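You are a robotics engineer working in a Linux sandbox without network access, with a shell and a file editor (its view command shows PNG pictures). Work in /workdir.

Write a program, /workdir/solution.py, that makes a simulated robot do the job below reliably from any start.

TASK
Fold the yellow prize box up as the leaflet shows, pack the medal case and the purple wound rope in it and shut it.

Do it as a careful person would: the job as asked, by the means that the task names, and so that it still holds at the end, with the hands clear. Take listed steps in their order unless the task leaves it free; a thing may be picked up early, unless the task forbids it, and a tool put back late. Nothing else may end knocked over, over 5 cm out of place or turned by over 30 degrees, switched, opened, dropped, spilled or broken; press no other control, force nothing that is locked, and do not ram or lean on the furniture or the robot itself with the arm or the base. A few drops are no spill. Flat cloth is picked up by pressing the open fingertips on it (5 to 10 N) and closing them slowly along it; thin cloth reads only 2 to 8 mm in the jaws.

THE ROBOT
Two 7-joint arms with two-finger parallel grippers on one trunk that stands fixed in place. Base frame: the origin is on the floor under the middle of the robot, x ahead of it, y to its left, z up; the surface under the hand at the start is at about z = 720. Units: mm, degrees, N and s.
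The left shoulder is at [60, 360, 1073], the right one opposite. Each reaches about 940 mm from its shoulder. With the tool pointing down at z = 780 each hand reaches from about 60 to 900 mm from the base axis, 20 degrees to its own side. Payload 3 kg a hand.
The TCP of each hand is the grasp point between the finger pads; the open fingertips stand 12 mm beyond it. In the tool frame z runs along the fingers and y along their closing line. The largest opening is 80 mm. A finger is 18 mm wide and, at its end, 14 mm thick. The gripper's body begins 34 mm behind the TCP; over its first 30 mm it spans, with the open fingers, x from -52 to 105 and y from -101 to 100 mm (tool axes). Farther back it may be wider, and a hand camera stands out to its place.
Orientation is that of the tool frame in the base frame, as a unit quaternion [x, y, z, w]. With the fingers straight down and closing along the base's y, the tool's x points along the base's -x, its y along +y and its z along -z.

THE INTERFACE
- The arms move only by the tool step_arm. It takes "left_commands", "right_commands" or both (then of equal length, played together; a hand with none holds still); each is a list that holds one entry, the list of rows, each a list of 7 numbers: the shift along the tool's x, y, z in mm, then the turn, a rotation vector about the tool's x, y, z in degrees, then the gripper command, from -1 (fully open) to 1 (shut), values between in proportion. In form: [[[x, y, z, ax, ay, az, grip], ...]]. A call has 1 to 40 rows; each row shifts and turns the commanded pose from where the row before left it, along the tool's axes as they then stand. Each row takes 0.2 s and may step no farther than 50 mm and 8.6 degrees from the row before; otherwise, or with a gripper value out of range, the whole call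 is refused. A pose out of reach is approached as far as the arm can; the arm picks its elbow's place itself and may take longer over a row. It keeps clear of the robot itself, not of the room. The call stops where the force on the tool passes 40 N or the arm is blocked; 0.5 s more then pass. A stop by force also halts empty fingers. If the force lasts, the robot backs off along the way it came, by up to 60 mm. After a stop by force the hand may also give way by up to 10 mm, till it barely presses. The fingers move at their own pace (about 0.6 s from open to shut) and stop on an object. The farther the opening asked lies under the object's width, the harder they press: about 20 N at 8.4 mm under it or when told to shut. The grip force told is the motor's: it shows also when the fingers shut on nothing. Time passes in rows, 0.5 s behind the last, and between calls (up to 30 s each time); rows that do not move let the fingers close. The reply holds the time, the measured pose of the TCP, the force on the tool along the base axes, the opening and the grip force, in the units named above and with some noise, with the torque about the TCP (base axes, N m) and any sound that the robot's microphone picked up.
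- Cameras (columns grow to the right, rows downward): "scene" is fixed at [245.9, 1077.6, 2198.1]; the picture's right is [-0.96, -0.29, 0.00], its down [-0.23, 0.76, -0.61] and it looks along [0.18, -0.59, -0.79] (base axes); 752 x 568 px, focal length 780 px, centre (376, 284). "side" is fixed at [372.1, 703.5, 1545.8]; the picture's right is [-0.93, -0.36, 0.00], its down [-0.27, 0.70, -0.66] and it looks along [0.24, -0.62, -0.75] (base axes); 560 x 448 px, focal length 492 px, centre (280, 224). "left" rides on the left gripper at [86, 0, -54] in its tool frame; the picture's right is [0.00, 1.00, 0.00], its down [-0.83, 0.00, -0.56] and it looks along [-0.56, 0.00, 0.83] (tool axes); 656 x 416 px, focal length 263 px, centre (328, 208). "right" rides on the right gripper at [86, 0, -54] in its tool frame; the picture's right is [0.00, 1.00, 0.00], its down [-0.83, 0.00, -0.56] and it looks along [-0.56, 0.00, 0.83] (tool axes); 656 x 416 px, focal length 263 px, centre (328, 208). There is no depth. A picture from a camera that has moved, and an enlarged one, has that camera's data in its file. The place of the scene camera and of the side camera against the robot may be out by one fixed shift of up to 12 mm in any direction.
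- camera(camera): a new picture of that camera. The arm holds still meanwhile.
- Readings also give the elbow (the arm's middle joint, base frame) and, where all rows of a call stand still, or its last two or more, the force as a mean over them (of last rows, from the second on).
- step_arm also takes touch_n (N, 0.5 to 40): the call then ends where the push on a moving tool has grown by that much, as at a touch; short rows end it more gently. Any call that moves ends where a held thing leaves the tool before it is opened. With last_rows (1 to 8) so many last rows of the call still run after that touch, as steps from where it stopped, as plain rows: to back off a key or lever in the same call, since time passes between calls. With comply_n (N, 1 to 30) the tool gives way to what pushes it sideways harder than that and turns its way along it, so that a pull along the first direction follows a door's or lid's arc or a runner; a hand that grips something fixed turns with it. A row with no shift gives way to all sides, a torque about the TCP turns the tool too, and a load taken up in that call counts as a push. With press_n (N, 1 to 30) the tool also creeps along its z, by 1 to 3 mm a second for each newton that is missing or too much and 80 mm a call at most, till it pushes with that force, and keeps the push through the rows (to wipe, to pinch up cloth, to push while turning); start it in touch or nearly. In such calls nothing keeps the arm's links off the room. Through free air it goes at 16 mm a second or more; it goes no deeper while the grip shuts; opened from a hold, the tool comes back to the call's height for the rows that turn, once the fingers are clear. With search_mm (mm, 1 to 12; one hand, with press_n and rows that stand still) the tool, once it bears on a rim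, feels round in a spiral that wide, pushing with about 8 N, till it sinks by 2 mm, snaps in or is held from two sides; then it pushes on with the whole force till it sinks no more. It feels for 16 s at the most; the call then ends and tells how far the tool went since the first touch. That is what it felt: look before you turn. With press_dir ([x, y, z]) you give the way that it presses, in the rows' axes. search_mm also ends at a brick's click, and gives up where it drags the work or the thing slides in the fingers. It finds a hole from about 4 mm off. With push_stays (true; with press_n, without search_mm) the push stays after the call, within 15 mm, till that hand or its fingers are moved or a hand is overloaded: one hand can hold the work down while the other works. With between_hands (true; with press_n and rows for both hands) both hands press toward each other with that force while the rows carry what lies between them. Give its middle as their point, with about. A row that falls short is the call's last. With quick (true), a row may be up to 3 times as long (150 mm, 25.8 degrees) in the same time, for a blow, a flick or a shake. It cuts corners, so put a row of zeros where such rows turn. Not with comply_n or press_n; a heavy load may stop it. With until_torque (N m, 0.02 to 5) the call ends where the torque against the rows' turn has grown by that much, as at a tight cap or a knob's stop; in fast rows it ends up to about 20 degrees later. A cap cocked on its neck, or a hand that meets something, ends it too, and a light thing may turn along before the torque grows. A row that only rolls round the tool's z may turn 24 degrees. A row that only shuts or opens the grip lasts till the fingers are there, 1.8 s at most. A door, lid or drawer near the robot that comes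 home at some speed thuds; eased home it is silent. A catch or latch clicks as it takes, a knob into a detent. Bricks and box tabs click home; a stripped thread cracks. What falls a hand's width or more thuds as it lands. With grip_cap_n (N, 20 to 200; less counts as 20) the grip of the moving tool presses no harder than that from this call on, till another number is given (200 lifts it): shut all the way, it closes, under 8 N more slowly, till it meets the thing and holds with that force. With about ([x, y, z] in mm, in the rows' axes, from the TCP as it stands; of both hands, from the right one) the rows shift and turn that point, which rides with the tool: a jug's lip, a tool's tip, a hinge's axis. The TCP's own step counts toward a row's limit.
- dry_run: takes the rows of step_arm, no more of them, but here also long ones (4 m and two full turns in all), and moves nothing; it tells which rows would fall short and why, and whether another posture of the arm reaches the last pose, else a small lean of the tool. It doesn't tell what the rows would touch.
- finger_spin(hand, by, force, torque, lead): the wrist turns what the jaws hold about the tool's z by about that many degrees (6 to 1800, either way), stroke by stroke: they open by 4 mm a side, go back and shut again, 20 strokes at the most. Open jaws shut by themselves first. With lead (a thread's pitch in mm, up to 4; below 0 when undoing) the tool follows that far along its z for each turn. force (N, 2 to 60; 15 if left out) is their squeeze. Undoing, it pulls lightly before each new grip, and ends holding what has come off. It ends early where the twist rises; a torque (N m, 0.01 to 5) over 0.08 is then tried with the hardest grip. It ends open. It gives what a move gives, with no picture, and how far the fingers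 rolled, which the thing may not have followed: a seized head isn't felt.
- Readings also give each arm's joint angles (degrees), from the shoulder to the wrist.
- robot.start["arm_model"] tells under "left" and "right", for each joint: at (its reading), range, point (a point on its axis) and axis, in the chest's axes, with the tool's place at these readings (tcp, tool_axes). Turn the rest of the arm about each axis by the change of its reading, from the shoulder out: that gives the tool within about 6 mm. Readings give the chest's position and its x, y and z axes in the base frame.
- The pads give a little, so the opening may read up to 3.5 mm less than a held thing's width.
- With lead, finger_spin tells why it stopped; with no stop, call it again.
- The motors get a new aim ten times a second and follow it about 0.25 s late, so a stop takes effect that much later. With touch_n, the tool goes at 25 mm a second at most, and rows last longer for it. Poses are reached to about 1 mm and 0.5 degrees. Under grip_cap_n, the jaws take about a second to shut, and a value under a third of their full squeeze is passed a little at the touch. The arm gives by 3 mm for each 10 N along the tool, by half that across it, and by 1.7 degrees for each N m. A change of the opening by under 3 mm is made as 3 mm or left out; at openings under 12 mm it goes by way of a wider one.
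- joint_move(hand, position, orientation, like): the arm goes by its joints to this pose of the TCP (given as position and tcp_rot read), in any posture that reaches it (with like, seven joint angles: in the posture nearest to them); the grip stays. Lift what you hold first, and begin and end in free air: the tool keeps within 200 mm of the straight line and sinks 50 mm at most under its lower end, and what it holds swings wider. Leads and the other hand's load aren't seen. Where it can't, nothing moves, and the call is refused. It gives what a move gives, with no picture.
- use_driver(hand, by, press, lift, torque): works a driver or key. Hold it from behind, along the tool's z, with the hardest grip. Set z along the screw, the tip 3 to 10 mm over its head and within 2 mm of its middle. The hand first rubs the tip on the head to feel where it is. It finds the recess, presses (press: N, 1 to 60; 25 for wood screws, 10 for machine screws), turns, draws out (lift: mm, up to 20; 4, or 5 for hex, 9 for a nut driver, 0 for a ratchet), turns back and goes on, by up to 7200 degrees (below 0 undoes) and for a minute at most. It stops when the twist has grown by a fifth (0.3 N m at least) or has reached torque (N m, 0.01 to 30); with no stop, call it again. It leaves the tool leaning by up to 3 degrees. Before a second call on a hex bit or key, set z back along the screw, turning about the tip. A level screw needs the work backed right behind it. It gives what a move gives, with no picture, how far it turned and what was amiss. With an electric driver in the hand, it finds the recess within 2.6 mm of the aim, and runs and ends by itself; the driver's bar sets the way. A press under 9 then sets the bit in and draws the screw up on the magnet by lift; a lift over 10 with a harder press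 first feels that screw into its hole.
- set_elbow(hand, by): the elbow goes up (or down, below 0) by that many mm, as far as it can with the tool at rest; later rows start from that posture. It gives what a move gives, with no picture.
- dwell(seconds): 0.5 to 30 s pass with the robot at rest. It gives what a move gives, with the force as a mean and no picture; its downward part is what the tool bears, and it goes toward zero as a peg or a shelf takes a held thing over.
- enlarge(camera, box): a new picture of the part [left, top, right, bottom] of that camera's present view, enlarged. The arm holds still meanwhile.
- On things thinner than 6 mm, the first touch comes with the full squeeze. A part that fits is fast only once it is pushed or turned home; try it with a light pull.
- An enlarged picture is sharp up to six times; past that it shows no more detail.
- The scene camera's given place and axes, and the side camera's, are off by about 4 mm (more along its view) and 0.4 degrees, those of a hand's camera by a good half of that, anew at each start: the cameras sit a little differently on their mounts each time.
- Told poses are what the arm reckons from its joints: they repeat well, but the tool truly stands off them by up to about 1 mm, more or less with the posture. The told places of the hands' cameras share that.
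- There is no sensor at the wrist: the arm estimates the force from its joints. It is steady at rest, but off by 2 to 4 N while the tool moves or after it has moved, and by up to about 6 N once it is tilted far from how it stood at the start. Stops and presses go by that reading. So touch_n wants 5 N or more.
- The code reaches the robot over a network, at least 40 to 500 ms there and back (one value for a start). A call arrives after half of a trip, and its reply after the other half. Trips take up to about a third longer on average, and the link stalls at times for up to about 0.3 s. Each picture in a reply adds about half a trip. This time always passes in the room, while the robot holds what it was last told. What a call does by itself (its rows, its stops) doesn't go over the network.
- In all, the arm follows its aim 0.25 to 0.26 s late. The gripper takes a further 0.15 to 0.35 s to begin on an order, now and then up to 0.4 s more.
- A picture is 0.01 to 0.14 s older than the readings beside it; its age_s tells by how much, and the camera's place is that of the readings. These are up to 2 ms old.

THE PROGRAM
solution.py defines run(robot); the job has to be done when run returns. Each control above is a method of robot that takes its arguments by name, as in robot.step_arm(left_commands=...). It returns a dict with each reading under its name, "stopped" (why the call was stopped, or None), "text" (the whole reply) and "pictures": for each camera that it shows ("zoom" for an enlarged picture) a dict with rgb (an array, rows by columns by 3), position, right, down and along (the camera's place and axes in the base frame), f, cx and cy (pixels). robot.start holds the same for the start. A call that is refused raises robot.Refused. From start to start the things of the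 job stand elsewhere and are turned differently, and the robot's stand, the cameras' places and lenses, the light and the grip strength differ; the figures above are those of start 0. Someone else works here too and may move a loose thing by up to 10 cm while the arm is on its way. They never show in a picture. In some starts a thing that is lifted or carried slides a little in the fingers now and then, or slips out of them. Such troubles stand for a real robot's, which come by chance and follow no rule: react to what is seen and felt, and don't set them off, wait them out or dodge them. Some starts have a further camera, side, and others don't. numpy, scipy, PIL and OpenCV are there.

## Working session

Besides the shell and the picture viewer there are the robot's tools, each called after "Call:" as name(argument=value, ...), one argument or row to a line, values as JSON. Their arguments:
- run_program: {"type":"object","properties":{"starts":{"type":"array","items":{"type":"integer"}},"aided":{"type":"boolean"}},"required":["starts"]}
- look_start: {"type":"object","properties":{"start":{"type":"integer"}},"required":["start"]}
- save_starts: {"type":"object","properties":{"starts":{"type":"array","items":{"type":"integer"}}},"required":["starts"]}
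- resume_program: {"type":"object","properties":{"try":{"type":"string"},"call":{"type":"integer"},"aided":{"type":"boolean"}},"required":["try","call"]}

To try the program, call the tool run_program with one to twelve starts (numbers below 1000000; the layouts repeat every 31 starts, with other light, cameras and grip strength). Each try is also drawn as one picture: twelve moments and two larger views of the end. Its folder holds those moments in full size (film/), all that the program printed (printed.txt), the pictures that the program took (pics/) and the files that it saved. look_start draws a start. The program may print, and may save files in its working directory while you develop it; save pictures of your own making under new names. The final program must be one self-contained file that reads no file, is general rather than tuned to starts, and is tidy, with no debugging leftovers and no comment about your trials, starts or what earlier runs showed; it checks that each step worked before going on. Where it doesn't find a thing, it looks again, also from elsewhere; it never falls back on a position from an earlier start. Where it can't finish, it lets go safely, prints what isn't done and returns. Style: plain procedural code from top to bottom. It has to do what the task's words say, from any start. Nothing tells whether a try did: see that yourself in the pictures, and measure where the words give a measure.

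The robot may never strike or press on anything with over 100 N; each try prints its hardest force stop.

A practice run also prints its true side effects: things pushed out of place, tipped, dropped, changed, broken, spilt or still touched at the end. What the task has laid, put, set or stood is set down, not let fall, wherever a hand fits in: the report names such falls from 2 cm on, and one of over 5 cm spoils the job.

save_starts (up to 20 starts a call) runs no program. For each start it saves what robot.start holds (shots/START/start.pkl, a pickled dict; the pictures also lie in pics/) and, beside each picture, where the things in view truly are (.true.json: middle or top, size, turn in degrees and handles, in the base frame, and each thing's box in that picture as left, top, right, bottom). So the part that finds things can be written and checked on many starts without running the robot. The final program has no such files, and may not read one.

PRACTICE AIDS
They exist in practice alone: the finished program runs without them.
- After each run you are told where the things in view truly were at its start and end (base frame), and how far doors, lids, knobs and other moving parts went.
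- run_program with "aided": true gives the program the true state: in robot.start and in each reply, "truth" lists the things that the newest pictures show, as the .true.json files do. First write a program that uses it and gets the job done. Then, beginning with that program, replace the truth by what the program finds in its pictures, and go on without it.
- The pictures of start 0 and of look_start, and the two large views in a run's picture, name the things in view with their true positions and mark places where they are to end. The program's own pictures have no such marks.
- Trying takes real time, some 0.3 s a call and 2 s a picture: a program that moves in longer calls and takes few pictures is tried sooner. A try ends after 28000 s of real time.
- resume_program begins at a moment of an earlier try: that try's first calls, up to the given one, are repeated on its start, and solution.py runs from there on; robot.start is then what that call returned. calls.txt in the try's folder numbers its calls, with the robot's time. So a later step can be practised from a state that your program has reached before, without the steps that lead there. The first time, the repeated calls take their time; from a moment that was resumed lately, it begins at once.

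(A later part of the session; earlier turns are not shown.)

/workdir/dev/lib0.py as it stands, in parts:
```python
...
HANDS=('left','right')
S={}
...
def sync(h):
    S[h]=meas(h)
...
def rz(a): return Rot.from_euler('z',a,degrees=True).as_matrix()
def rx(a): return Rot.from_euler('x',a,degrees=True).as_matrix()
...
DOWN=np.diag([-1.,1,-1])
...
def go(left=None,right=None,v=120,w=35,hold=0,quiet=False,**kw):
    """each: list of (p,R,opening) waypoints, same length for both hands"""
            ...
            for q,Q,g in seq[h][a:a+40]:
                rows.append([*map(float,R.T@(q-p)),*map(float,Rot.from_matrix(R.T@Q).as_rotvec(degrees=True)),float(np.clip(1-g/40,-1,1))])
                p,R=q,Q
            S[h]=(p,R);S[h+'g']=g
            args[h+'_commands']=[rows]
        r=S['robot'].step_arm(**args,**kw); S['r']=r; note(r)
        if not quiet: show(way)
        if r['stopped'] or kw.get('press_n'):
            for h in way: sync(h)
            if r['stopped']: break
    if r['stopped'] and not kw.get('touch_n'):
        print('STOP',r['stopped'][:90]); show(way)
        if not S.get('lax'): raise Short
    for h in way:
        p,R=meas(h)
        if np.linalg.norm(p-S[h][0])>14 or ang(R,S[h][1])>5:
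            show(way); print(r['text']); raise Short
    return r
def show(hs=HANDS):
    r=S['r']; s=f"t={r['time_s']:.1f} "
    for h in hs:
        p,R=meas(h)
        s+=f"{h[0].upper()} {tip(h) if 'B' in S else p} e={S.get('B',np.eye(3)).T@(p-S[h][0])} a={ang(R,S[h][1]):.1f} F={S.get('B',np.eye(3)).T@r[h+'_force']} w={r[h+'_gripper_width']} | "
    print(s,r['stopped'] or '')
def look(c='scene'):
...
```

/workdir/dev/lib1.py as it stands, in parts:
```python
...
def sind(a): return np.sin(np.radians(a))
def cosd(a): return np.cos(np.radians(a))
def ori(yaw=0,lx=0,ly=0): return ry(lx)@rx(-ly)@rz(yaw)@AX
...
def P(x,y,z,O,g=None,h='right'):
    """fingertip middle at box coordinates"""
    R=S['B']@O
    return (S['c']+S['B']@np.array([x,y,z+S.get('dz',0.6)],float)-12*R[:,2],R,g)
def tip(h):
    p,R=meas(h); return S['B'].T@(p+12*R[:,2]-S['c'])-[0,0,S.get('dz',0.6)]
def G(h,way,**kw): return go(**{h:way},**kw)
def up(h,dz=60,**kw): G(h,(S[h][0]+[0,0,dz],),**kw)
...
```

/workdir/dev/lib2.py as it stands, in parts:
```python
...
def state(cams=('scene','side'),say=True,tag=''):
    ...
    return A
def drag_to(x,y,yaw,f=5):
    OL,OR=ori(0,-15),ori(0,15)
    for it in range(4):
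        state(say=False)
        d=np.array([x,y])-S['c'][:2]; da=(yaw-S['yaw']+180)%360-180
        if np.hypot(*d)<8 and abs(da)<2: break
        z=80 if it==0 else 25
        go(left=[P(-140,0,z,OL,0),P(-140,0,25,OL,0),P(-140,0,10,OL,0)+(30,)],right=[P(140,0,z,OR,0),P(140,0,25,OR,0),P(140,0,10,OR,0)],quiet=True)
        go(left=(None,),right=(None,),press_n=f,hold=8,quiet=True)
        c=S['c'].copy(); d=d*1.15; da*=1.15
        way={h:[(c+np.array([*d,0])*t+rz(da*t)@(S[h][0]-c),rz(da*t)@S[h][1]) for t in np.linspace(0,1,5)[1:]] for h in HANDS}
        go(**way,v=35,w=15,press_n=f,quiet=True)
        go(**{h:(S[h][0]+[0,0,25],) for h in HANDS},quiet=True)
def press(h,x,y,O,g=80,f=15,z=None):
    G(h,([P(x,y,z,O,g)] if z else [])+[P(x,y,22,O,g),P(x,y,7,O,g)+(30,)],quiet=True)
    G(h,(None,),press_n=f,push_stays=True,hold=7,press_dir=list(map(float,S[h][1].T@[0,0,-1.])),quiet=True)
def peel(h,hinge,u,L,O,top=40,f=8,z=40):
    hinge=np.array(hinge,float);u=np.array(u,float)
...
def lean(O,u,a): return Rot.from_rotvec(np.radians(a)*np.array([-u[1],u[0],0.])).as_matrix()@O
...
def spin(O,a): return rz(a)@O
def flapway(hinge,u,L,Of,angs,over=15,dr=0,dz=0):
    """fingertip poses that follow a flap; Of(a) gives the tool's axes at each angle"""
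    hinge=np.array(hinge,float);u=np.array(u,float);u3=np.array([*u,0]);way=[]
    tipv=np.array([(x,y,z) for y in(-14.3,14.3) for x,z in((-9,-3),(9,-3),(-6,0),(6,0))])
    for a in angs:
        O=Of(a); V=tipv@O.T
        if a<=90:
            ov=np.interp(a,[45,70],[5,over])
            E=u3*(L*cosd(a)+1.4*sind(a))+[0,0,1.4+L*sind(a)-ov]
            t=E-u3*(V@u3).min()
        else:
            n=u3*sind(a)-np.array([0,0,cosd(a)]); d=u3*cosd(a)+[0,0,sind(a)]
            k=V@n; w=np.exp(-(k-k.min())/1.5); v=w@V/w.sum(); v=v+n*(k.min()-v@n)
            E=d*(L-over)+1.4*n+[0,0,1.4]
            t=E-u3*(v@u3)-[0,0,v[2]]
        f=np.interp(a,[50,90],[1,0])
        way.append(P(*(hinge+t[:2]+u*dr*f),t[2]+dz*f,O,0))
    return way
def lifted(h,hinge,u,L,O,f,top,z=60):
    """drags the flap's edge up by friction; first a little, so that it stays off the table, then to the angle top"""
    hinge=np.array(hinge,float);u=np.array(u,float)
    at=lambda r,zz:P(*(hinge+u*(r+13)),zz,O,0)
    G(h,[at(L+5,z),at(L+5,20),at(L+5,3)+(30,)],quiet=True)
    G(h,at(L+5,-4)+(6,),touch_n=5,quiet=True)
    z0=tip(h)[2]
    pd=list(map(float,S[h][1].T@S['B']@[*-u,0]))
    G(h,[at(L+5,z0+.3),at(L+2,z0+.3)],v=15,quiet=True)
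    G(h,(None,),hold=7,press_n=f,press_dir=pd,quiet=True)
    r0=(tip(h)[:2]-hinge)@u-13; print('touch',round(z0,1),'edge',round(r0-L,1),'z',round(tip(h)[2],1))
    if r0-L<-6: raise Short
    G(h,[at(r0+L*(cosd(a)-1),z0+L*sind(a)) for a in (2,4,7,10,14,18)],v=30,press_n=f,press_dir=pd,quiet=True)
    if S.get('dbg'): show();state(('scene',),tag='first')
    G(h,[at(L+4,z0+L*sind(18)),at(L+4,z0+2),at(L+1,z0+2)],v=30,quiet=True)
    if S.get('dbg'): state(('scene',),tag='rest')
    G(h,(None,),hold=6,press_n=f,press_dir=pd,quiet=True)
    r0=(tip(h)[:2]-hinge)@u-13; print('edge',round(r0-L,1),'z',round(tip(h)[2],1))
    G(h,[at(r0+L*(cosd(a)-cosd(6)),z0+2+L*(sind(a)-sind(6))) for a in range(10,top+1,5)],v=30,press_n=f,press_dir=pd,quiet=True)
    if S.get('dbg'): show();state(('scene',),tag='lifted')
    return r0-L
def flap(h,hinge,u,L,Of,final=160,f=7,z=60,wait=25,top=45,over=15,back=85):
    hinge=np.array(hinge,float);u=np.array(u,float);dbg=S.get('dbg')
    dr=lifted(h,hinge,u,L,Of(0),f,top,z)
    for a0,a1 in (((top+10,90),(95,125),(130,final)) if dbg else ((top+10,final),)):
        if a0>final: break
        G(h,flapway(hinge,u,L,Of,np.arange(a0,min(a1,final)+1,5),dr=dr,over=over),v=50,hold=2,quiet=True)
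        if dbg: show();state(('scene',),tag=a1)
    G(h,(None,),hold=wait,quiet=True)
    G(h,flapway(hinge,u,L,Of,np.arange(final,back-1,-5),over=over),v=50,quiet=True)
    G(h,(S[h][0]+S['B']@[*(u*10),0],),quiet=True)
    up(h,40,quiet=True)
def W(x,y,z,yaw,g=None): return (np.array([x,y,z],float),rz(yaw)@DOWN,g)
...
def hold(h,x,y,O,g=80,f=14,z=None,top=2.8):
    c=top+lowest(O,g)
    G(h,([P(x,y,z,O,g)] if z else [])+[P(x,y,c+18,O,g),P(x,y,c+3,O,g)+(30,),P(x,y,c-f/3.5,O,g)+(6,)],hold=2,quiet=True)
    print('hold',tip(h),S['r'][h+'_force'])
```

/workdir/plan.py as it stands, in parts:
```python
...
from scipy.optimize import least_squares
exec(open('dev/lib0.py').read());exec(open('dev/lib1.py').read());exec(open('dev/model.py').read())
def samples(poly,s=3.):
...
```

Call:
resume_program(
  try="runs/022_start18",
  call=20,
  aided=true,
)

```text
start 18: the program ran to its end; ended at 107 s after 39 calls; force stops 2, the hardest at 40 N; side effects: none; picture: runs/028_start18/film.png
truly, at the start (base frame, mm): yellow prize box middle [506.0, 49.0, 721.0], turned -82.0 degrees; medal case middle [592.0, -296.0, 728.0], turned 169.0 degrees; yellow prize box inside top [510.0, 50.0, 723.0], turned -82.0 degrees; purple wound rope middle [644.0, 465.0, 736.0], turned -83.0 degrees; yellow prize box right inner wall middle [534.0, -159.0, 721.0], turned to 0.0 degrees (shut 90.0, open 0.0); yellow prize box right wall top middle [529.0, -123.0, 721.0], turned to 0.0 degrees (shut 90.0, open 0.0); yellow prize box right outer wall middle [524.0, -86.0, 721.0], turned to -0.0 degrees (shut 90.0, open 0.0); yellow prize box right front ear middle [436.0, -86.0, 721.0], turned to -0.0 degrees (shut 90.0, open 0.0); yellow prize box right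 back ear middle [609.0, -63.0, 721.0], turned to 0.0 degrees (shut 90.0, open 0.0); yellow prize box left inner wall middle [479.0, 258.0, 721.0], turned to 0.0 degrees (shut 90.0, open 0.0); yellow prize box left wall top middle [484.0, 222.0, 721.0], turned to 0.0 degrees (shut 90.0, open 0.0); yellow prize box right lid wing middle [696.0, -43.0, 721.0], turned to 0.0 degrees (shut 90.0, open 0.0); yellow prize box left back ear middle [577.0, 184.0, 721.0], turned to 0.0 degrees (shut 90.0, open 0.0); yellow prize box left outer wall middle [488.0, 185.0, 721.0], turned to -0.0 degrees (shut 90.0, open 0.0); yellow prize box front wall middle [418.0, 38.0, 721.0], turned to 0.0 degrees (shut 90.0, open 0.0); yellow prize box left lid wing middle [666.0, 188.0, 721.0], turned to 0.0 degrees (shut 90.0, open 0.0)
truly, at the end (base frame, mm): yellow prize box middle [504.0, 36.0, 722.0], turned -43.0 degrees; medal case middle [592.0, -296.0, 728.0], turned 169.0 degrees; yellow prize box inside top [507.0, 39.0, 723.0], turned -43.0 degrees; purple wound rope middle [644.0, 465.0, 736.0], turned -83.0 degrees; yellow prize box back wall middle [565.0, 101.0, 721.0], turned to 0.0 degrees (shut 90.0, open 0.0); yellow prize box front wall middle [443.0, -28.0, 722.0], turned to -0.0 degrees (shut 90.0, open 0.0); yellow prize box lid middle [625.0, 164.0, 722.0], turned to 0.0 degrees (shut 90.0, open 0.0); yellow prize box right front ear middle [534.0, -113.0, 722.0], turned to 0.0 degrees (shut 90.0, open 0.0); yellow prize box left back ear middle [474.0, 185.0, 722.0], turned to 0.0 degrees (shut 90.0, open 0.0); yellow prize box right back ear middle [655.0, 14.0, 722.0], turned to 0.1 degrees (shut 90.0, open 0.0); yellow prize box left lid wing middle [540.0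, 245.0, 722.0], turned to 0.0 degrees (shut 90.0, open 0.0); yellow prize box right lid wing middle [710.0, 84.0, 722.0], turned to 0.0 degrees (shut 90.0, open 0.0); yellow prize box left outer wall middle [404.0, 130.0, 722.0], turned to -0.0 degrees (shut 90.0, open 0.0); yellow prize box right outer wall middle [603.0, -58.0, 722.0], turned to -0.0 degrees (shut 90.0, open 0.0); yellow prize box left front ear middle [353.0, 58.0, 722.0], turned to 0.0 degrees (shut 90.0, open 0.0); yellow prize box tuck flap middle [683.0, 225.0, 722.0], turned to -0.0 degrees (shut 90.0, open 0.0)
truly, parts that move: yellow prize box right inner wall turns from 90 (shut) to 0 (open) degrees: 0 at the start, 0 to 0 on the way, -0 at the end; yellow prize box right wall top turns from 90 (shut) to 0 (open) degrees: 0 at the start, 0 to 0.6 on the way, 0.5 at the end; yellow prize box right outer wall turns from 90 (shut) to 0 (open) degrees: -0 at the start, -0 to -0 on the way, -0 at the end; yellow prize box right front ear turns from 90 (shut) to 0 (open) degrees: -0 at the start, -0 to -0 on the way, 0 at the end; yellow prize box right back ear turns from 90 (shut) to 0 (open) degrees: 0 at the start, 0 to 0.1 on the way, 0.1 at the end; yellow prize box left inner wall turns from 90 (shut) to 0 (open) degrees: 0 at the start, 0 to 0 on the way, -0 at the end; yellow prize box left wall top turns from 90 (shut) to 0 (open) degrees: 0 at the start, 0 to 0.5 on the way, 0.4 at the end; yellow prize box right lid wing turns from 90 (shut) to 0 (open) degrees: 0 at the start, 0 to 0 on the way, 0 at the end
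 42.2 -136.3    1.8] [-0.2 -0.1 -1.4] [-4.4 40.2  6.9] [-6.2 -2.  20.2]
  1 [  42.3 -134.9    1.5] [-0.1 -3.2 -0.9] [-4.3 40.3  6.9] [-6.3 -1.8 20. ]
  3 [  42.5 -134.2    1.4] [ 2.1 -5.7 -0.5] [-4.1 40.9  6.6] [-5.7 -0.  19.5]
STOP stopped in row 5 (left hand): the force on the tool passed its limit at 40 N (the readings
t=51.6 R [  42.7 -133.1    1.8] e=[0. 0. 0.] a=0.0 F=[-0.1  0.8 -0.4] w=0.0 |  stopped in row 5 (left hand): the force on the tool passed its limit at 40 N (the readings are from after the stop); the commanded pose is now the measured one
  5 [  42.7 -133.1    1.8] [-0.1  0.8 -0.4] [-3.9 43.   7.1] [-0.9  2.3  0.1]
  7 [  42.4 -127.6    0. ] [-0.2 -0.8 -0.7] [-3.7 42.6  7.1] [-0.4  2.  -1.3]
  9 [  42.7 -125.5    0.4] [ 0.6  1.  -1.2] [-3.7 42.7  7.1] [-0.4  2.  -1.2]
  11 [  42.5 -124.     0.1] [ 0.5 -0.1 -0.7] [-3.7 42.6  7.1] [-0.6  1.9 -1.2]
 [] t=61 box [488.5  18.2] -44.6 tilt 0 
hold [-3.5 91.6  4.4] [0.2, 1.8, -1.2]
  0 [  42.4 -136.1    0. ] [ 0.6  0.8 -0.6] [-3.5 91.7  4.4] [-1.2  1.6 -1.6]
  1 [  42.7 -134.1    0.1] [ 0.8 -0.5 -0.5] [-3.5 91.7  4.4] [-1.2  1.5 -1.5]
  3 [  42.2 -131.5    0.2] [ 0.1 -0.3 -0.6] [-3.5 91.7  4.4] [-1.1  1.7 -1.7]
  5 [  42.2 -129.8   -0.1] [ 0.8 -0.9 -0.8] [-3.5 91.7  4.4] [-1.2  1.6 -1.6]
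  7 [  43.1 -127.7    0.2] [ 1.8 -0.2 -1.8] [-3.5 91.7  4.4] [-1.1  1.7 -1.6]
  9 [  42.2 -125.2    0.4] [ 1.4  0.4 -1.3] [-3.5 91.6  4.4] [-1.2  1.6 -1.5]
  11 [  42.5 -123.3    0.4] [ 0.4  2.  -1.5] [-3.5 91.7  4.4] [-1.3  1.7 -1.6]
 [] t=84 box [496.2  27.2] -44.0 tilt 0 
hold [-3.8 92.3  7.3] [0.5, 0.5, -0.3]
STOP stopped in row 10 (right hand): the force on the tool passed its limit at 40 N (the readin
t=91.6 R [  42.2 -138.     0.1] e=[0. 0. 0.] a=0.0 F=[ 2.7 -2.   8.1] w=0.0 |  stopped in row 10 (right hand): the force on the tool passed its limit at 40 N (the readings are from after the stop); the commanded pose is now the measured one
  0 [  42.2 -138.     0.1] [ 2.7 -2.   8.1] [-3.8 92.3  7.3] [ 0.9  0.6 -0.9]
  1 [  41.8 -134.3   -0.1] [ 0.6  0.1 -0.7] [-3.8 92.3  7.4] [ 0.8  0.2 -0.5]
  3 [  42.  -132.1    0.2] [-0.  -0.1 -0.7] [-3.8 92.3  7.3] [ 0.6  0.3 -0.5]
  5 [  42.5 -130.3    0.3] [0.6 0.2 0. ] [-3.8 92.3  7.4] [ 0.8  0.3 -0.6]
  7 [  42.4 -127.8    0.5] [1.6 1.  0.6] [-3.8 92.3  7.3] [ 0.9  0.3 -0.6]
  9 [  42.5 -125.9    0.5] [-0.1  0.2  0.6] [-3.8 92.3  7.4] [ 0.9  0.2 -0.6]
  11 [  42.7 -124.1    0.6] [0.  0.1 0.7] [-3.8 92.3  7.4] [ 0.8  0.2 -0.7]
 [] t=107 box [503.8  36.1] -43.4 tilt 0
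```

```bash
cd /workdir && python3 - <<'EOF'
s=open('dev/lib0.py').read()
s=s.replace("""            for h in way: sync(h)
""","""            for h in (HANDS if r['stopped'] and 'passed its limit' in r['stopped'] else way): sync(h)
""")
s=s.replace("print('STOP',r['stopped'][:90]); show(way)","print('STOP',r['stopped'][:60])").replace("print(s,r['stopped'] or '')","print(s)")
open('dev/lib0.py','w').write(s)
EOF
cat > dev/e15.py <<'EOF'
def F(h): return S['B'].T@S['r'][h+'_force']
def shove(n=7):
    h='right';hinge=np.array([42,-55.5]);u=np.array([0,-1.]);L=66.8;O=ori(90)
    at=lambda r,zz:P(*(hinge+u*(r+13)),zz,O,0)
    G(h,[at(L+5,20),at(L+5,4)+(30,),at(L+5,1.1)+(6,),at(L+1,1.1)+(6,)],quiet=True,hold=3)
    a,b,c,d=tip(h)[1],F(h)[1],tip('left')[1],F('left')[1]
    for k in range(1,n):
        r=G(h,at(L+1-2*k,1.1),v=4,quiet=True,hold=3)
        print(f" {2*k-1}: R {tip(h)[1]-a:.1f} {F(h)[1]-b:.0f}N L {tip('left')[1]-c:.1f} {F('left')[1]-d:.0f}N {F('left')[2]:.0f}N",end=' |')
        if r['stopped']: break
    print()
    G(h,[at(L+5,1.1),at(L+5,30)],quiet=True); up('left',25,quiet=True)
    state()
def job(robot):
    state(); S['lax']=1
    OL=ori(-180,0,25)
    go(left=[P(-140,30,130,ori(-60),80),P(-40,45,110,OL,80),P(-5,40,40,OL,80)],right=[P(140,-60,130,ori(30),0),P(45,-145,110,ori(90),0),P(45,-145,60,ori(90),0)],quiet=True)
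    hold('left',-5,40,OL,80,15); shove()
    hold('left',-5,95,ori(-180),80,14); shove()
    hold('left',-5,95,ori(-180),80,22); shove()
    hold('left',20,95,ori(-135,-12,12),0,18); shove()
EOF
./m dev/e15.py
```

```text
(no output)
```

Call:
resume_program(
  try="runs/022_start18",
  call=20,
  aided=true,
)

```text
start 18: the program ran to its end; ended at 123 s after 51 calls; force stops 1, the hardest at 40 N; side effects: none; picture: runs/029_start18/film.png
truly, at the start (base frame, mm): yellow prize box middle [506.0, 49.0, 721.0], turned -82.0 degrees; medal case middle [592.0, -296.0, 728.0], turned 169.0 degrees; yellow prize box inside top [510.0, 50.0, 723.0], turned -82.0 degrees; purple wound rope middle [644.0, 465.0, 736.0], turned -83.0 degrees; yellow prize box right inner wall middle [534.0, -159.0, 721.0], turned to 0.0 degrees (shut 90.0, open 0.0); yellow prize box right wall top middle [529.0, -123.0, 721.0], turned to 0.0 degrees (shut 90.0, open 0.0); yellow prize box right outer wall middle [524.0, -86.0, 721.0], turned to -0.0 degrees (shut 90.0, open 0.0); yellow prize box right front ear middle [436.0, -86.0, 721.0], turned to -0.0 degrees (shut 90.0, open 0.0); yellow prize box right back ear middle [609.0, -63.0, 721.0], turned to 0.0 degrees (shut 90.0, open 0.0); yellow prize box left inner wall middle [479.0, 258.0, 721.0], turned to 0.0 degrees (shut 90.0, open 0.0); yellow prize box left wall top middle [484.0, 222.0, 721.0], turned to 0.0 degrees (shut 90.0, open 0.0); yellow prize box right lid wing middle [696.0, -43.0, 721.0], turned to 0.0 degrees (shut 90.0, open 0.0); yellow prize box left back ear middle [577.0, 184.0, 721.0], turned to 0.0 degrees (shut 90.0, open 0.0); yellow prize box left outer wall middle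 [488.0, 185.0, 721.0], turned to -0.0 degrees (shut 90.0, open 0.0); yellow prize box front wall middle [418.0, 38.0, 721.0], turned to 0.0 degrees (shut 90.0, open 0.0); yellow prize box left lid wing middle [666.0, 188.0, 721.0], turned to 0.0 degrees (shut 90.0, open 0.0)
truly, at the end (base frame, mm): yellow prize box middle [498.0, 26.0, 722.0], turned -44.0 degrees; medal case middle [592.0, -296.0, 728.0], turned 169.0 degrees; yellow prize box inside top [500.0, 29.0, 723.0], turned -44.0 degrees; purple wound rope middle [644.0, 465.0, 736.0], turned -83.0 degrees; yellow prize box back wall middle [559.0, 90.0, 722.0], turned to 0.0 degrees (shut 90.0, open 0.0); yellow prize box front wall middle [436.0, -38.0, 722.0], turned to -0.1 degrees (shut 90.0, open 0.0); yellow prize box lid middle [619.0, 154.0, 722.0], turned to 0.0 degrees (shut 90.0, open 0.0); yellow prize box right front ear middle [527.0, -123.0, 722.0], turned to 0.0 degrees (shut 90.0, open 0.0); yellow prize box right back ear middle [648.0, 3.0, 722.0], turned to 0.2 degrees (shut 90.0, open 0.0); yellow prize box right lid wing middle [704.0, 73.0, 722.0], turned to 0.2 degrees (shut 90.0, open 0.0); yellow prize box left back ear middle [468.0, 175.0, 722.0], turned to 0.1 degrees (shut 90.0, open 0.0); yellow prize box right outer wall middle [597.0, -69.0, 722.0], turned to 0.0 degrees (shut 90.0, open 0.0); yellow prize box left lid wing middle [535.0, 234.0, 722.0], turned to 0.2 degrees (shut 90.0, open 0.0); yellow prize box tuck flap middle [677.0, 214.0, 722.0], turned to -0.0 degrees (shut 90.0, open 0.0); yellow prize box left front ear middle [347.0, 48.0, 722.0], turned to 0.0 degrees (shut 90.0, open 0.0); yellow prize box left outer wall middle [398.0, 120.0, 722.0],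 turned to 0.0 degrees (shut 90.0, open 0.0)
truly, parts that move: yellow prize box right inner wall turns from 90 (shut) to 0 (open) degrees: 0 at the start, 0 to 0 on the way, -0 at the end; yellow prize box right wall top turns from 90 (shut) to 0 (open) degrees: 0 at the start, 0 to 0.6 on the way, 0.5 at the end; yellow prize box right outer wall turns from 90 (shut) to 0 (open) degrees: -0 at the start, -0 to 0.2 on the way, 0 at the end; yellow prize box right front ear turns from 90 (shut) to 0 (open) degrees: -0 at the start, -0 to -0 on the way, 0 at the end; yellow prize box right back ear turns from 90 (shut) to 0 (open) degrees: 0 at the start, 0 to 0.2 on the way, 0.2 at the end; yellow prize box left inner wall turns from 90 (shut) to 0 (open) degrees: 0 at the start, 0 to 0 on the way, -0 at the end; yellow prize box left wall top turns from 90 (shut) to 0 (open) degrees: 0 at the start, 0 to 0.5 on the way, 0.4 at the end; yellow prize box right lid wing turns from 90 (shut) to 0 (open) degrees: 0 at the start, 0 to 0.2 on the way, 0.2 at the end
 [] t=31 box [480.5  11. ] -45.1 tilt 0 topR=1
hold [-4.2 40.3  7. ] [-1.5, 2.0, 12.4]
 1: R 1.1 -2N L 0.0 0N 12N | 3: R 2.4 -3N L 0.8 1N 11N | 5: R 3.5 -5N L 1.6 2N 11N | 7: R 5.4 -6N L 2.6 4N 11N | 9: R 6.8 -9N L 3.2 6N 11N |STOP stopped in row 3 (left hand): the force on the tool passed i
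 11: R 7.2 1N L 3.2 2N 0N |
 [] t=58 box [486.3  17.4] -44.3 tilt 0 
hold [-4.3 95.4  3.1] [-4.3, 2.8, 11.3]
 1: R 1.8 -3N L 0.1 0N 11N | 3: R 3.3 -5N L 1.2 3N 10N | 5: R 4.8 -6N L 2.1 5N 10N | 7: R 6.4 -8N L 2.9 6N 10N | 9: R 7.1 -10N L 3.3 7N 10N | 11: R 9.6 -12N L 3.6 8N 10N |
 [] t=80 box [490.4  21.4] -44.0 tilt 0 
hold [-4.2 95.1  3.2] [-6.6, 3.3, 17.3]
 1: R 1.5 -3N L 0.2 1N 16N | 3: R 2.5 -7N L 1.0 2N 16N | 5: R 3.4 -9N L 2.0 4N 15N | 7: R 4.5 -11N L 2.8 6N 14N | 9: R 6.5 -11N L 3.1 6N 15N | 11: R 7.8 -15N L 4.1 9N 15N |
 [] t=100 box [494.   23.1] -43.7 tilt 0 
hold [20.8 95.4  5.7] [-4.5, 3.2, 13.1]
 1: R 1.0 -3N L 0.5 2N 12N | 3: R 2.3 -7N L 1.5 3N 11N | 5: R 3.3 -9N L 2.5 6N 10N | 7: R 5.4 -10N L 4.1 5N 12N | 9: R 6.9 -12N L 4.8 9N 10N | 11: R 8.6 -15N L 5.1 9N 10N |
 [] t=122 box [497.5  25.8] -43.6 tilt 0
```

```bash
cd /workdir && cat > dev/e13.py <<'EOF'
def front():
    OL=ori(-180,0,12)
    go(left=[P(-140,30,130,ori(-60),80),P(-40,45,110,OL,80),P(-5,38,40,OL,80)],right=[P(140,-60,130,ori(30),0),P(45,-145,110,ori(90),0),P(45,-145,60,ori(90),0)],quiet=True)
    hold('left',-5,38,OL,80,19)
    Of=lambda a: ori(np.interp(a,[60,95],[90,0]),0,-np.interp(a,[70,130],[0,30]))
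    flap('right',(42,-55.5),(0,-1),66.8,Of,f=8)
    up('left',100,quiet=True)
    state(tag='done')
def job(robot):
    S['dbg']=1
    state()
    front()
EOF
./m dev/e13.py
```

```text
(no output)
```

Call:
resume_program(
  try="runs/022_start18",
  call=20,
  aided=true,
)

```text
start 18: the program ran to its end; ended at 50 s after 10 calls; force stops 0; side effects: prize box is still touched; prize box front is still touched; picture: runs/030_start18/film.png
truly, at the start (base frame, mm): yellow prize box middle [506.0, 49.0, 721.0], turned -82.0 degrees; medal case middle [592.0, -296.0, 728.0], turned 169.0 degrees; yellow prize box inside top [510.0, 50.0, 723.0], turned -82.0 degrees; purple wound rope middle [644.0, 465.0, 736.0], turned -83.0 degrees; yellow prize box right inner wall middle [534.0, -159.0, 721.0], turned to 0.0 degrees (shut 90.0, open 0.0); yellow prize box right wall top middle [529.0, -123.0, 721.0], turned to 0.0 degrees (shut 90.0, open 0.0); yellow prize box right outer wall middle [524.0, -86.0, 721.0], turned to -0.0 degrees (shut 90.0, open 0.0); yellow prize box right front ear middle [436.0, -86.0, 721.0], turned to -0.0 degrees (shut 90.0, open 0.0); yellow prize box right back ear middle [609.0, -63.0, 721.0], turned to 0.0 degrees (shut 90.0, open 0.0); yellow prize box left inner wall middle [479.0, 258.0, 721.0], turned to 0.0 degrees (shut 90.0, open 0.0); yellow prize box left wall top middle [484.0, 222.0, 721.0], turned to 0.0 degrees (shut 90.0, open 0.0); yellow prize box right lid wing middle [696.0, -43.0, 721.0], turned to 0.0 degrees (shut 90.0, open 0.0); yellow prize box left back ear middle [577.0, 184.0, 721.0], turned to 0.0 degrees (shut 90.0, open 0.0); yellow prize box left outer wall middle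 [488.0, 185.0, 721.0], turned to -0.0 degrees (shut 90.0, open 0.0); yellow prize box front wall middle [418.0, 38.0, 721.0], turned to 0.0 degrees (shut 90.0, open 0.0); yellow prize box left lid wing middle [666.0, 188.0, 721.0], turned to 0.0 degrees (shut 90.0, open 0.0)
truly, at the end (base frame, mm): yellow prize box middle [490.0, 21.0, 722.0], turned -45.0 degrees; medal case middle [592.0, -296.0, 728.0], turned 169.0 degrees; yellow prize box inside top [492.0, 24.0, 723.0], turned -45.0 degrees; purple wound rope middle [644.0, 465.0, 736.0], turned -83.0 degrees; yellow prize box front wall middle [427.0, -42.0, 722.0], turned to -0.0 degrees (shut 90.0, open 0.0); yellow prize box back wall middle [552.0, 85.0, 721.0], turned to 0.0 degrees (shut 90.0, open 0.0); yellow prize box right front ear middle [517.0, -129.0, 722.0], turned to 0.0 degrees (shut 90.0, open 0.0); yellow prize box left back ear middle [462.0, 171.0, 722.0], turned to 0.0 degrees (shut 90.0, open 0.0); yellow prize box left outer wall middle [392.0, 117.0, 722.0], turned to -0.0 degrees (shut 90.0, open 0.0); yellow prize box right back ear middle [640.0, -4.0, 722.0], turned to 0.1 degrees (shut 90.0, open 0.0); yellow prize box right outer wall middle [587.0, -75.0, 722.0], turned to 0.0 degrees (shut 90.0, open 0.0); yellow prize box lid middle [613.0, 147.0, 722.0], turned to 0.0 degrees (shut 90.0, open 0.0); yellow prize box left front ear middle [339.0, 46.0, 722.0], turned to 0.1 degrees (shut 90.0, open 0.0); yellow prize box left wall top middle [366.0, 143.0, 722.0], turned to 0.5 degrees (shut 90.0, open 0.0); yellow prize box right wall top middle [614.0, -101.0, 722.0], turned to 0.5 degrees (shut 90.0, open 0.0); yellow prize box left lid wing middle [530.0, 229.0, 722.0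], turned to 0.0 degrees (shut 90.0, open 0.0)
truly, parts that move: yellow prize box right inner wall turns from 90 (shut) to 0 (open) degrees: 0 at the start, 0 to 0 on the way, -0 at the end; yellow prize box right wall top turns from 90 (shut) to 0 (open) degrees: 0 at the start, 0 to 0.6 on the way, 0.5 at the end; yellow prize box right outer wall turns from 90 (shut) to 0 (open) degrees: -0 at the start, -0 to -0 on the way, 0 at the end; yellow prize box right front ear turns from 90 (shut) to 0 (open) degrees: -0 at the start, -0 to -0 on the way, 0 at the end; yellow prize box right back ear turns from 90 (shut) to 0 (open) degrees: 0 at the start, 0 to 0.1 on the way, 0.1 at the end; yellow prize box left inner wall turns from 90 (shut) to 0 (open) degrees: 0 at the start, 0 to 0 on the way, -0 at the end; yellow prize box left wall top turns from 90 (shut) to 0 (open) degrees: 0 at the start, 0 to 0.5 on the way, 0.5 at the end; yellow prize box right lid wing turns from 90 (shut) to 0 (open) degrees: 0 at the start, 0 to 0 on the way, 0 at the end
 [] t=31 box [480.5  11. ] -45.1 tilt 0 topR=1
hold [-4.1 37.8  5.1] [-3.5, 3.0, 13.2]
touch 0.0 edge -13.8 z 0.2
 [FAILED] t=49 box [489.6  21.1] -44.5 tilt 0
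```

```bash
cd /workdir && python3 - <<'EOF'
s=open('dev/lib2.py').read()
s=s.replace("def lifted(h,hinge,u,L,O,f,top,z=60):","def lifted(h,hinge,u,L,O,f,top,holder,z=60):")
s=s.replace("""    G(h,[at(L+5,z0+.3),at(L+2,z0+.3)],v=15,quiet=True)
""","""    G(h,[at(L+5,z0+.5)],v=15,quiet=True)
    holder()
    G(h,[at(L+2,z0+.5)],v=15,quiet=True)
""")
s=s.replace("def flap(h,hinge,u,L,Of,","def flap(h,hinge,u,L,Of,holder,").replace("Of(0),f,top,z)","Of(0),f,top,holder,z)")
open('dev/lib2.py','w').write(s)
s=open('dev/lib0.py').read()
s=s.replace("r['stopped'] and 'passed its limit' in r['stopped'] else","r['stopped'] else")
open('dev/lib0.py','w').write(s)
s=open('dev/e13.py').read()
s=s.replace("    hold('left',-5,38,OL,80,19)\n","").replace("66.8,Of,","66.8,Of,lambda:hold('left',-5,38,OL,80,19),")
open('dev/e13.py','w').write(s)
EOF
./m dev/e13.py
```

```text
(no output)
```

Call:
resume_program(
  try="runs/022_start18",
  call=20,
  aided=true,
)

```text
start 18: the program ran to its end; ended at 61 s after 19 calls; force stops 0; side effects: prize box is still touched; picture: runs/031_start18/film.png
truly, at the start (base frame, mm): yellow prize box middle [506.0, 49.0, 721.0], turned -82.0 degrees; medal case middle [592.0, -296.0, 728.0], turned 169.0 degrees; yellow prize box inside top [510.0, 50.0, 723.0], turned -82.0 degrees; purple wound rope middle [644.0, 465.0, 736.0], turned -83.0 degrees; yellow prize box right inner wall middle [534.0, -159.0, 721.0], turned to 0.0 degrees (shut 90.0, open 0.0); yellow prize box right wall top middle [529.0, -123.0, 721.0], turned to 0.0 degrees (shut 90.0, open 0.0); yellow prize box right outer wall middle [524.0, -86.0, 721.0], turned to -0.0 degrees (shut 90.0, open 0.0); yellow prize box right front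 ear middle [436.0, -86.0, 721.0], turned to -0.0 degrees (shut 90.0, open 0.0); yellow prize box right back ear middle [609.0, -63.0, 721.0], turned to 0.0 degrees (shut 90.0, open 0.0); yellow prize box left inner wall middle [479.0, 258.0, 721.0], turned to 0.0 degrees (shut 90.0, open 0.0); yellow prize box left wall top middle [484.0, 222.0, 721.0], turned to 0.0 degrees (shut 90.0, open 0.0); yellow prize box right lid wing middle [696.0, -43.0, 721.0], turned to 0.0 degrees (shut 90.0, open 0.0); yellow prize box left back ear middle [577.0, 184.0, 721.0], turned to 0.0 degrees (shut 90.0, open 0.0); yellow prize box left outer wall middle [488.0, 185.0, 721.0], turned to -0.0 degrees (shut 90.0, open 0.0); yellow prize box front wall middle [418.0, 38.0, 721.0], turned to 0.0 degrees (shut 90.0, open 0.0); yellow prize box left lid wing middle [666.0, 188.0, 721.0], turned to 0.0 degrees (shut 90.0, open 0.0)
truly, at the end (base frame, mm): yellow prize box middle [483.0, 12.0, 721.0], turned -45.0 degrees; medal case middle [592.0, -296.0, 728.0], turned 169.0 degrees; yellow prize box inside top [486.0, 15.0, 723.0], turned -45.0 degrees; purple wound rope middle [644.0, 465.0, 736.0], turned -83.0 degrees; yellow prize box back wall middle [546.0, 76.0, 721.0], turned to 0.0 degrees (shut 90.0, open 0.0); yellow prize box front wall middle [420.0, -50.0, 722.0], turned to -0.0 degrees (shut 90.0, open 0.0); yellow prize box right front ear middle [510.0, -138.0, 722.0], turned to 0.0 degrees (shut 90.0, open 0.0); yellow prize box left back ear middle [457.0, 162.0, 722.0], turned to 0.1 degrees (shut 90.0, open 0.0); yellow prize box lid middle [608.0, 138.0, 722.0], turned to 0.1 degrees (shut 90.0, open 0.0); yellow prize box right back ear middle [633.0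, -13.0, 722.0], turned to 0.1 degrees (shut 90.0, open 0.0); yellow prize box left outer wall middle [386.0, 109.0, 722.0], turned to 0.3 degrees (shut 90.0, open 0.0); yellow prize box right outer wall middle [580.0, -84.0, 722.0], turned to 0.3 degrees (shut 90.0, open 0.0); yellow prize box right wall top middle [606.0, -110.0, 722.0], turned to 0.5 degrees (shut 90.0, open 0.0); yellow prize box left front ear middle [333.0, 38.0, 722.0], turned to 0.0 degrees (shut 90.0, open 0.0); yellow prize box left wall top middle [360.0, 135.0, 722.0], turned to 0.4 degrees (shut 90.0, open 0.0); yellow prize box left lid wing middle [525.0, 220.0, 722.0], turned to 0.0 degrees (shut 90.0, open 0.0)
truly, parts that move: yellow prize box right inner wall turns from 90 (shut) to 0 (open) degrees: 0 at the start, 0 to 0 on the way, -0 at the end; yellow prize box right wall top turns from 90 (shut) to 0 (open) degrees: 0 at the start, 0 to 0.6 on the way, 0.5 at the end; yellow prize box right outer wall turns from 90 (shut) to 0 (open) degrees: -0 at the start, -0 to 0.4 on the way, 0.3 at the end; yellow prize box right front ear turns from 90 (shut) to 0 (open) degrees: -0 at the start, -0 to -0 on the way, 0 at the end; yellow prize box right back ear turns from 90 (shut) to 0 (open) degrees: 0 at the start, 0 to 0.1 on the way, 0.1 at the end; yellow prize box left inner wall turns from 90 (shut) to 0 (open) degrees: 0 at the start, 0 to 0 on the way, -0 at the end; yellow prize box left wall top turns from 90 (shut) to 0 (open) degrees: 0 at the start, 0 to 0.5 on the way, 0.4 at the end; yellow prize box right lid wing turns from 90 (shut) to 0 (open) degrees: 0 at the start, 0 to 0 on the way, 0 at the end
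 [] t=31 box [480.5  11. ] -45.1 tilt 0 topR=1
hold [-4.5 37.9  4.9] [-3.9, 2.4, 13.9]
touch -0.3 edge -2.1 z 0.4
t=51.6 L [-3.8 40.7  5.6] e=[1.1 2.6 6.6] a=0.5 F=[-3.1  3.7 12.1] w=79.8 | R [  42.7 -130.2   19.1] e=[0. 0. 0.] a=0.0 F=[ 1.6 -7.6 -0.1] w=0.0 | 
 [first] t=52 box [483.3  12.8] -44.9 tilt 4 back=4 front=6
 [rest] t=54 box [483.1  12.7] -44.9 tilt 0 
edge -20.1 z 3.2
t=58.8 L [-4.4 37.1  4.9] e=[1.1 2.1 5.9] a=0.5 F=[-3.2  3.3 10.9] w=79.8 | R [ 42.7 -98.6  21.6] e=[0. 0. 0.] a=0.0 F=[ 0.8  0.6 -0.4] w=0.0 | 
 [lifted] t=59 box [483.1  12.5] -44.9 tilt 0 
t=60.1 R [ 41.8 -97.8  24.1] e=[ -0.1 -27.5 -28.9] a=77.8 F=[-0.9  0.8  0.6] w=0.0 | 
time_s: 60.1
left_position: [507.9, 43.8, 737.3]
left_tcp_rot: [0.919, 0.382, -0.093, 0.039]
left_force: [0.1, 3.5, 11.0]
left_wrist_torque: [0.12, 0.14, 0.12]
left_gripper_width: 79.8
left_grasp_force: 0.2
left_joint angles: [37.7, 37.1, -2.9, 120.8, 30.0, 27.2, -126.9]
left_elbow: [265.0, 206.1, 1275.0]
right_position: [443.8, -86.3, 756.7]
right_tcp_rot: [0.925, -0.38, -0.002, -0.002]
right_force: [-0.1, 1.2, 0.6]
right_wrist_torque: [-0.02, -0.03, 0.06]
right_gripper_width: 0.0
right_grasp_force: 34.7
right_joint angles: [-22.3, 43.5, 48.8, 134.1, -67.9, 33.6, -53.9]
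right_elbow: [320.8, -400.1, 1264.9]
right hand out of reach, approached as far as the arm can: row 1 (row 1: the arm would meet the other arm; short by 7.0 mm and 0.0 degrees)
right joints allow a turn about the tool's z of: [0.0, -20.0]
chest position: [-0.3, -0.0, 1073.0]
chest axes: [[1.0, 0.0, 0.0002], [0.0, 1.0, -0.0001], [-0.0002, 0.0001, 1.0]]
 [FAILED] t=60 box [483.1  12.5] -44.9 tilt 0
```

```bash
cd /workdir && python3 - <<'EOF'
s=open('dev/lib2.py').read()
a=s.index('def flapway(');b=s.index('def W(')
s=s[:a]+'''TIPV=np.array([(x,y,z) for y in(-13,13) for x,z in((-9,-2),(9,-2),(-7,0),(7,0))])
def arcpose(hinge,u,L,O,a,over):
    """the shut fingers stand against a flap that is turned up by a; they reach over its edge by over"""
    u3=np.array([*u,0.]);V=TIPV@O.T
    n=u3*sind(a)-np.array([0,0,cosd(a)]); d=u3*cosd(a)+[0,0,sind(a)]; H=np.array([*hinge,1.4])
    down=O[:,2]; face=np.cross(np.cross(down,u3),down); face/=np.linalg.norm(face)
    if down@n>0:
        t=H+d*L+1.4*n*(a>45)+down*over-face*(V@face).min()
    else:
        k=V@n; w=np.exp(-(k-k.min())/1.5); v=w@V/w.sum(); v=v+n*(k.min()-v@n)
        t=H+d*(L-over)+1.4*n-u3*(v@u3)-[0,0,v[2]]
    return t
def peel(h,hinge,u,L,O,holder,f=8,top=55,z=60,tilt=22):
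    hinge=np.array(hinge,float);u=np.array(u,float);u3=np.array([*u,0])
    at=lambda r,zz:P(*(hinge+u*(r+13)),zz,O,0)
    G(h,[at(L+5,z),at(L+5,20),at(L+5,3)+(30,)],quiet=True)
    G(h,at(L+5,-4)+(6,),touch_n=5,quiet=True)
    z0=tip(h)[2]
    pd=list(map(float,S[h][1].T@S['B']@[*-u,0]))
    G(h,[at(L+5,z0+.5)],v=15,quiet=True)
    holder()
    G(h,[at(L+2,z0+.5)],v=15,quiet=True)
    G(h,(None,),hold=7,press_n=f,press_dir=pd,quiet=True)
    r0=(tip(h)[:2]-hinge)@u-13; print('touch',round(z0,1),'edge',round(r0-L,1),'z',round(tip(h)[2],1))
    if r0-L<-7: raise Short
    def way(a):
        Q=lean(O,u,np.interp(L*sind(a),[3,26],[0,tilt]))
        t=arcpose(hinge,u,L,Q,a,np.interp(a,[0,20,55],[1,2,8]))+u3*(r0-L)+[0,0,z0]
        return P(*t,Q,0)
    G(h,[way(a) for a in (2,4,7,10,14,18,22,26,30,35,40,45,50,55,60) if a<=top],v=35,press_n=f,press_dir=pd,quiet=True)
    if S.get('dbg'): show();state(('scene',),tag='lifted')
    G(h,(None,),hold=3,quiet=True)
    p=S[h][0]+S['B']@u3*(L*(1-cosd(top))+12)
    G(h,[(p,),(p+[0,0,25],)],v=60,quiet=True)
def fold(h,hinge,u,L,Of,a0,final=160,wait=25,over=15,back=80):
    hinge=np.array(hinge,float);u=np.array(u,float);dbg=S.get('dbg');u3=np.array([*u,0])
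    way=lambda a: P(*arcpose(hinge,u,L,Of(a),a,np.interp(a,[0,30],[2,over])),Of(a),0)
    p,R,_=way(a0); p=p+S['B']@u3*12
    G(h,[(p+[0,0,40],R,0),(p,R,0,60)],quiet=True)
    for b0,b1 in (((a0,90),(95,125),(130,final)) if dbg else ((a0,final),)):
        if b0>final: break
        G(h,[way(a) for a in np.arange(b0,min(b1,final)+1,5)],v=50,hold=2,quiet=True)
        if dbg: show();state(('scene',),tag=b1)
    G(h,(None,),hold=wait,quiet=True)
    G(h,[way(a) for a in np.arange(final,back-1,-5)],v=50,quiet=True)
    p=S[h][0]+S['B']@u3*8
    G(h,[(p,),(p+[0,0,40],)],quiet=True)
'''+s[b:]
open('dev/lib2.py','w').write(s)
EOF
cat > dev/e13.py <<'EOF'
def front():
    OL=ori(-180,0,12)
    go(left=[P(-140,60,130,ori(-60),80),P(-40,45,110,OL,80),P(-5,0,40,OL,80)],right=[P(140,-100,130,ori(30),0),P(45,-145,110,ori(90),0),P(45,-145,60,ori(90),0)],quiet=True)
    peel('right',(42,-55.5),(0,-1),66.8,ori(90),lambda:hold('left',-5,0,OL,80,19))
    up('left',20,quiet=True)
    state(tag='peeled')
    hold('left',-5,38,OL,80,19)
    fold('right',(42,-55.5),(0,-1),66.8,lambda a:ori(0,0,-30),30)
    up('left',100,quiet=True)
    state(tag='done')
def job(robot):
    S['dbg']=1
    drag_to(480,-20,0)
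    state()
    front()
EOF
./m dev/e13.py
```

```text
(no output)
```

Call:
resume_program(
  try="runs/022_start18",
  call=20,
  aided=true,
)

```text
start 18: the program ran to its end; ended at 47 s after 13 calls; force stops 0; side effects: none; picture: runs/032_start18/film.png
truly, at the start (base frame, mm): yellow prize box middle [506.0, 49.0, 721.0], turned -82.0 degrees; medal case middle [592.0, -296.0, 728.0], turned 169.0 degrees; yellow prize box inside top [510.0, 50.0, 723.0], turned -82.0 degrees; purple wound rope middle [644.0, 465.0, 736.0], turned -83.0 degrees; yellow prize box right inner wall middle [534.0, -159.0, 721.0], turned to 0.0 degrees (shut 90.0, open 0.0); yellow prize box right wall top middle [529.0, -123.0, 721.0], turned to 0.0 degrees (shut 90.0, open 0.0); yellow prize box right outer wall middle [524.0, -86.0, 721.0], turned to -0.0 degrees (shut 90.0, open 0.0); yellow prize box right front ear middle [436.0, -86.0, 721.0], turned to -0.0 degrees (shut 90.0, open 0.0); yellow prize box right back ear middle [609.0, -63.0, 721.0], turned to 0.0 degrees (shut 90.0, open 0.0); yellow prize box left inner wall middle [479.0, 258.0, 721.0], turned to 0.0 degrees (shut 90.0, open 0.0); yellow prize box left wall top middle [484.0, 222.0, 721.0], turned to 0.0 degrees (shut 90.0, open 0.0); yellow prize box right lid wing middle [696.0, -43.0, 721.0], turned to 0.0 degrees (shut 90.0, open 0.0); yellow prize box left back ear middle [577.0, 184.0, 721.0], turned to 0.0 degrees (shut 90.0, open 0.0); yellow prize box left outer wall middle [488.0, 185.0, 721.0], turned to -0.0 degrees (shut 90.0, open 0.0); yellow prize box front wall middle [418.0, 38.0, 721.0], turned to 0.0 degrees (shut 90.0, open 0.0); yellow prize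 box left lid wing middle [666.0, 188.0, 721.0], turned to 0.0 degrees (shut 90.0, open 0.0)
truly, at the end (base frame, mm): yellow prize box middle [480.0, -20.0, 722.0], turned 2.0 degrees; medal case middle [592.0, -296.0, 728.0], turned 169.0 degrees; yellow prize box inside top [480.0, -16.0, 723.0], turned 2.0 degrees; purple wound rope middle [644.0, 465.0, 736.0], turned -83.0 degrees; yellow prize box left outer wall middle [343.0, -24.0, 721.0], turned to -0.6 degrees (shut 90.0, open 0.0); yellow prize box left wall top middle [306.0, -25.0, 721.0], turned to 0.5 degrees (shut 90.0, open 0.0); yellow prize box right front ear middle [607.0, -104.0, 722.0], turned to 1.1 degrees (shut 90.0, open 0.0); yellow prize box left back ear middle [353.0, 64.0, 722.0], turned to 0.0 degrees (shut 90.0, open 0.0); yellow prize box right outer wall middle [617.0, -16.0, 722.0], turned to 0.6 degrees (shut 90.0, open 0.0); yellow prize box left inner wall middle [270.0, -26.0, 721.0], turned to -0.0 degrees (shut 90.0, open 0.0); yellow prize box right wall top middle [654.0, -14.0, 722.0], turned to 0.6 degrees (shut 90.0, open 0.0); yellow prize box right inner wall middle [690.0, -13.0, 723.0], turned to -0.0 degrees (shut 90.0, open 0.0); yellow prize box left front ear middle [358.0, -111.0, 722.0], turned to 0.1 degrees (shut 90.0, open 0.0); yellow prize box front wall middle [483.0, -109.0, 722.0], turned to 0.6 degrees (shut 90.0, open 0.0); yellow prize box right back ear middle [602.0, 72.0, 722.0], turned to 1.1 degrees (shut 90.0, open 0.0); yellow prize box back wall middle [478.0, 69.0, 722.0], turned to 0.0 degrees (shut 90.0, open 0.0)
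truly, parts that move: yellow prize box right inner wall turns from 90 (shut) to 0 (open) degrees: 0 at the start, 0 to 0 on the way, -0 at the end; yellow prize box right wall top turns from 90 (shut) to 0 (open) degrees: 0 at the start, 0 to 0.6 on the way, 0.6 at the end; yellow prize box right outer wall turns from 90 (shut) to 0 (open) degrees: -0 at the start, -0 to 1 on the way, 0.6 at the end; yellow prize box right front ear turns from 90 (shut) to 0 (open) degrees: -0 at the start, -0 to 1.1 on the way, 1.1 at the end; yellow prize box right back ear turns from 90 (shut) to 0 (open) degrees: 0 at the start, 0 to 1.1 on the way, 1.1 at the end; yellow prize box left inner wall turns from 90 (shut) to 0 (open) degrees: 0 at the start, 0 to 0 on the way, -0 at the end; yellow prize box left wall top turns from 90 (shut) to 0 (open) degrees: 0 at the start, 0 to 0.5 on the way, 0.5 at the end; yellow prize box right lid wing turns from 90 (shut) to 0 (open) degrees: 0 at the start, 0 to 0 on the way, 0 at the end
 [] t=43 box [480.1 -19.8] 1.7 tilt 0 bearR=1 fearR=1 front=1 outerL=-1 outerR=1 topR=1
t=46.6 L [-138.6   20.9   79.4] e=[-135.1   18.3   39.6] a=150.9 F=[-0.3  1.3 -2.6] w=79.8 | R [139.1 -56.8  89.9] e=[95.3 88.4 29.8] a=70.1 F=[0.2 0.8 0.2] w=0.0 | 
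time_s: 46.6
left_position: [339.4, -3.3, 811.9]
left_tcp_rot: [-0.523, 0.85, -0.027, 0.058]
left_force: [-0.3, 1.3, -2.6]
left_wrist_torque: [-0.09, -0.12, -0.15]
left_gripper_width: 79.8
left_grasp_force: 0.0
left_joint angles: [52.8, 34.0, 6.5, 111.8, 160.6, -32.7, -42.6]
left_elbow: [200.9, 159.0, 1289.1]
left hand out of reach, approached as far as the arm can: row 6 (row 6: the arm would meet the other arm; short by 11.0 mm and 6.0 degrees)
right_position: [622.0, -72.2, 822.4]
right_tcp_rot: [0.827, -0.56, -0.036, 0.034]
right_force: [0.2, 0.8, 0.2]
right_wrist_torque: [-0.09, 0.0, -0.03]
right_gripper_width: 0.0
right_grasp_force: 34.8
right_joint angles: [-5.8, 43.7, 36.2, 102.3, -30.1, 50.3, -66.9]
right_elbow: [329.9, -338.0, 1255.0]
left joints allow a turn about the tool's z of: [170.0, -160.0]
right joints allow a turn about the tool's z of: [30.0, -160.0]
chest position: [-0.0, -0.0, 1073.0]
chest axes: [[1.0, 0.0, -0.0001], [0.0, 1.0, -0.0001], [0.0001, 0.0001, 1.0]]
 [FAILED] t=47 box [480.1 -19.8] 1.7 tilt 0 bearR=1 fearR=1 front=1 outerL=-1 outerR=1 topR=1
```

```bash
cd /workdir && python3 - <<'EOF'
s=open('dev/lib2.py').read()
a=s.index('def drag_to(');b=s.index('def press(')
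s=s[:a]+'''def drag_to(x,y,yaw,f=5):
    for it in range(8):
        state(say=False)
        m0=S['c']+S['B']@[0,30,0]; m1=np.array([x,y,720])+rz(yaw)@[0,30,0]
        d=m1-m0; da=(yaw-S['yaw']+180)%360-180
        if np.linalg.norm(d)<8 and abs(da)<2.5: break
        k=min(1.15,56/max(abs(da),1)); d=d*k; da*=k
        def pose(h,t,z):
            sg=1 if h=='left' else -1; T=rz(da*(t-.5)); R=T@rx(-15*sg)@DOWN
            return (m0+d*t+T@[0,115*sg,z+.6]-12*R[:,2],R,0)
        z=80 if it==0 else 30
        go(**{h:[pose(h,0,z),pose(h,0,25),pose(h,0,10)+(30,)] for h in HANDS},quiet=True)
        go(left=(None,),right=(None,),press_n=f,hold=8,quiet=True)
        way={h:[(m0+d*t+rz(da*t)@(S[h][0]-m0),rz(da*t)@S[h][1]) for t in np.linspace(0,1,7)[1:]] for h in HANDS}
        go(**way,v=35,w=15,press_n=f,quiet=True)
        go(**{h:(S[h][0]+[0,0,25],) for h in HANDS},quiet=True)
'''+s[b:]
open('dev/lib2.py','w').write(s)
s=open('dev/e13.py').read()
s=s.replace("P(-140,60,130,ori(-60),80),P(-40,45,110,OL,80)","P(-20,150,100,ori(-135),80),P(-5,60,80,OL,80)").replace("P(140,-100,130,ori(30),0),P(45,-145,110,ori(90),0)","P(40,-150,100,ori(45),0),P(45,-145,80,ori(90),0)")
open('dev/e13.py','w').write(s)
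EOF
./m dev/e13.py
```

```text
(no output)
```

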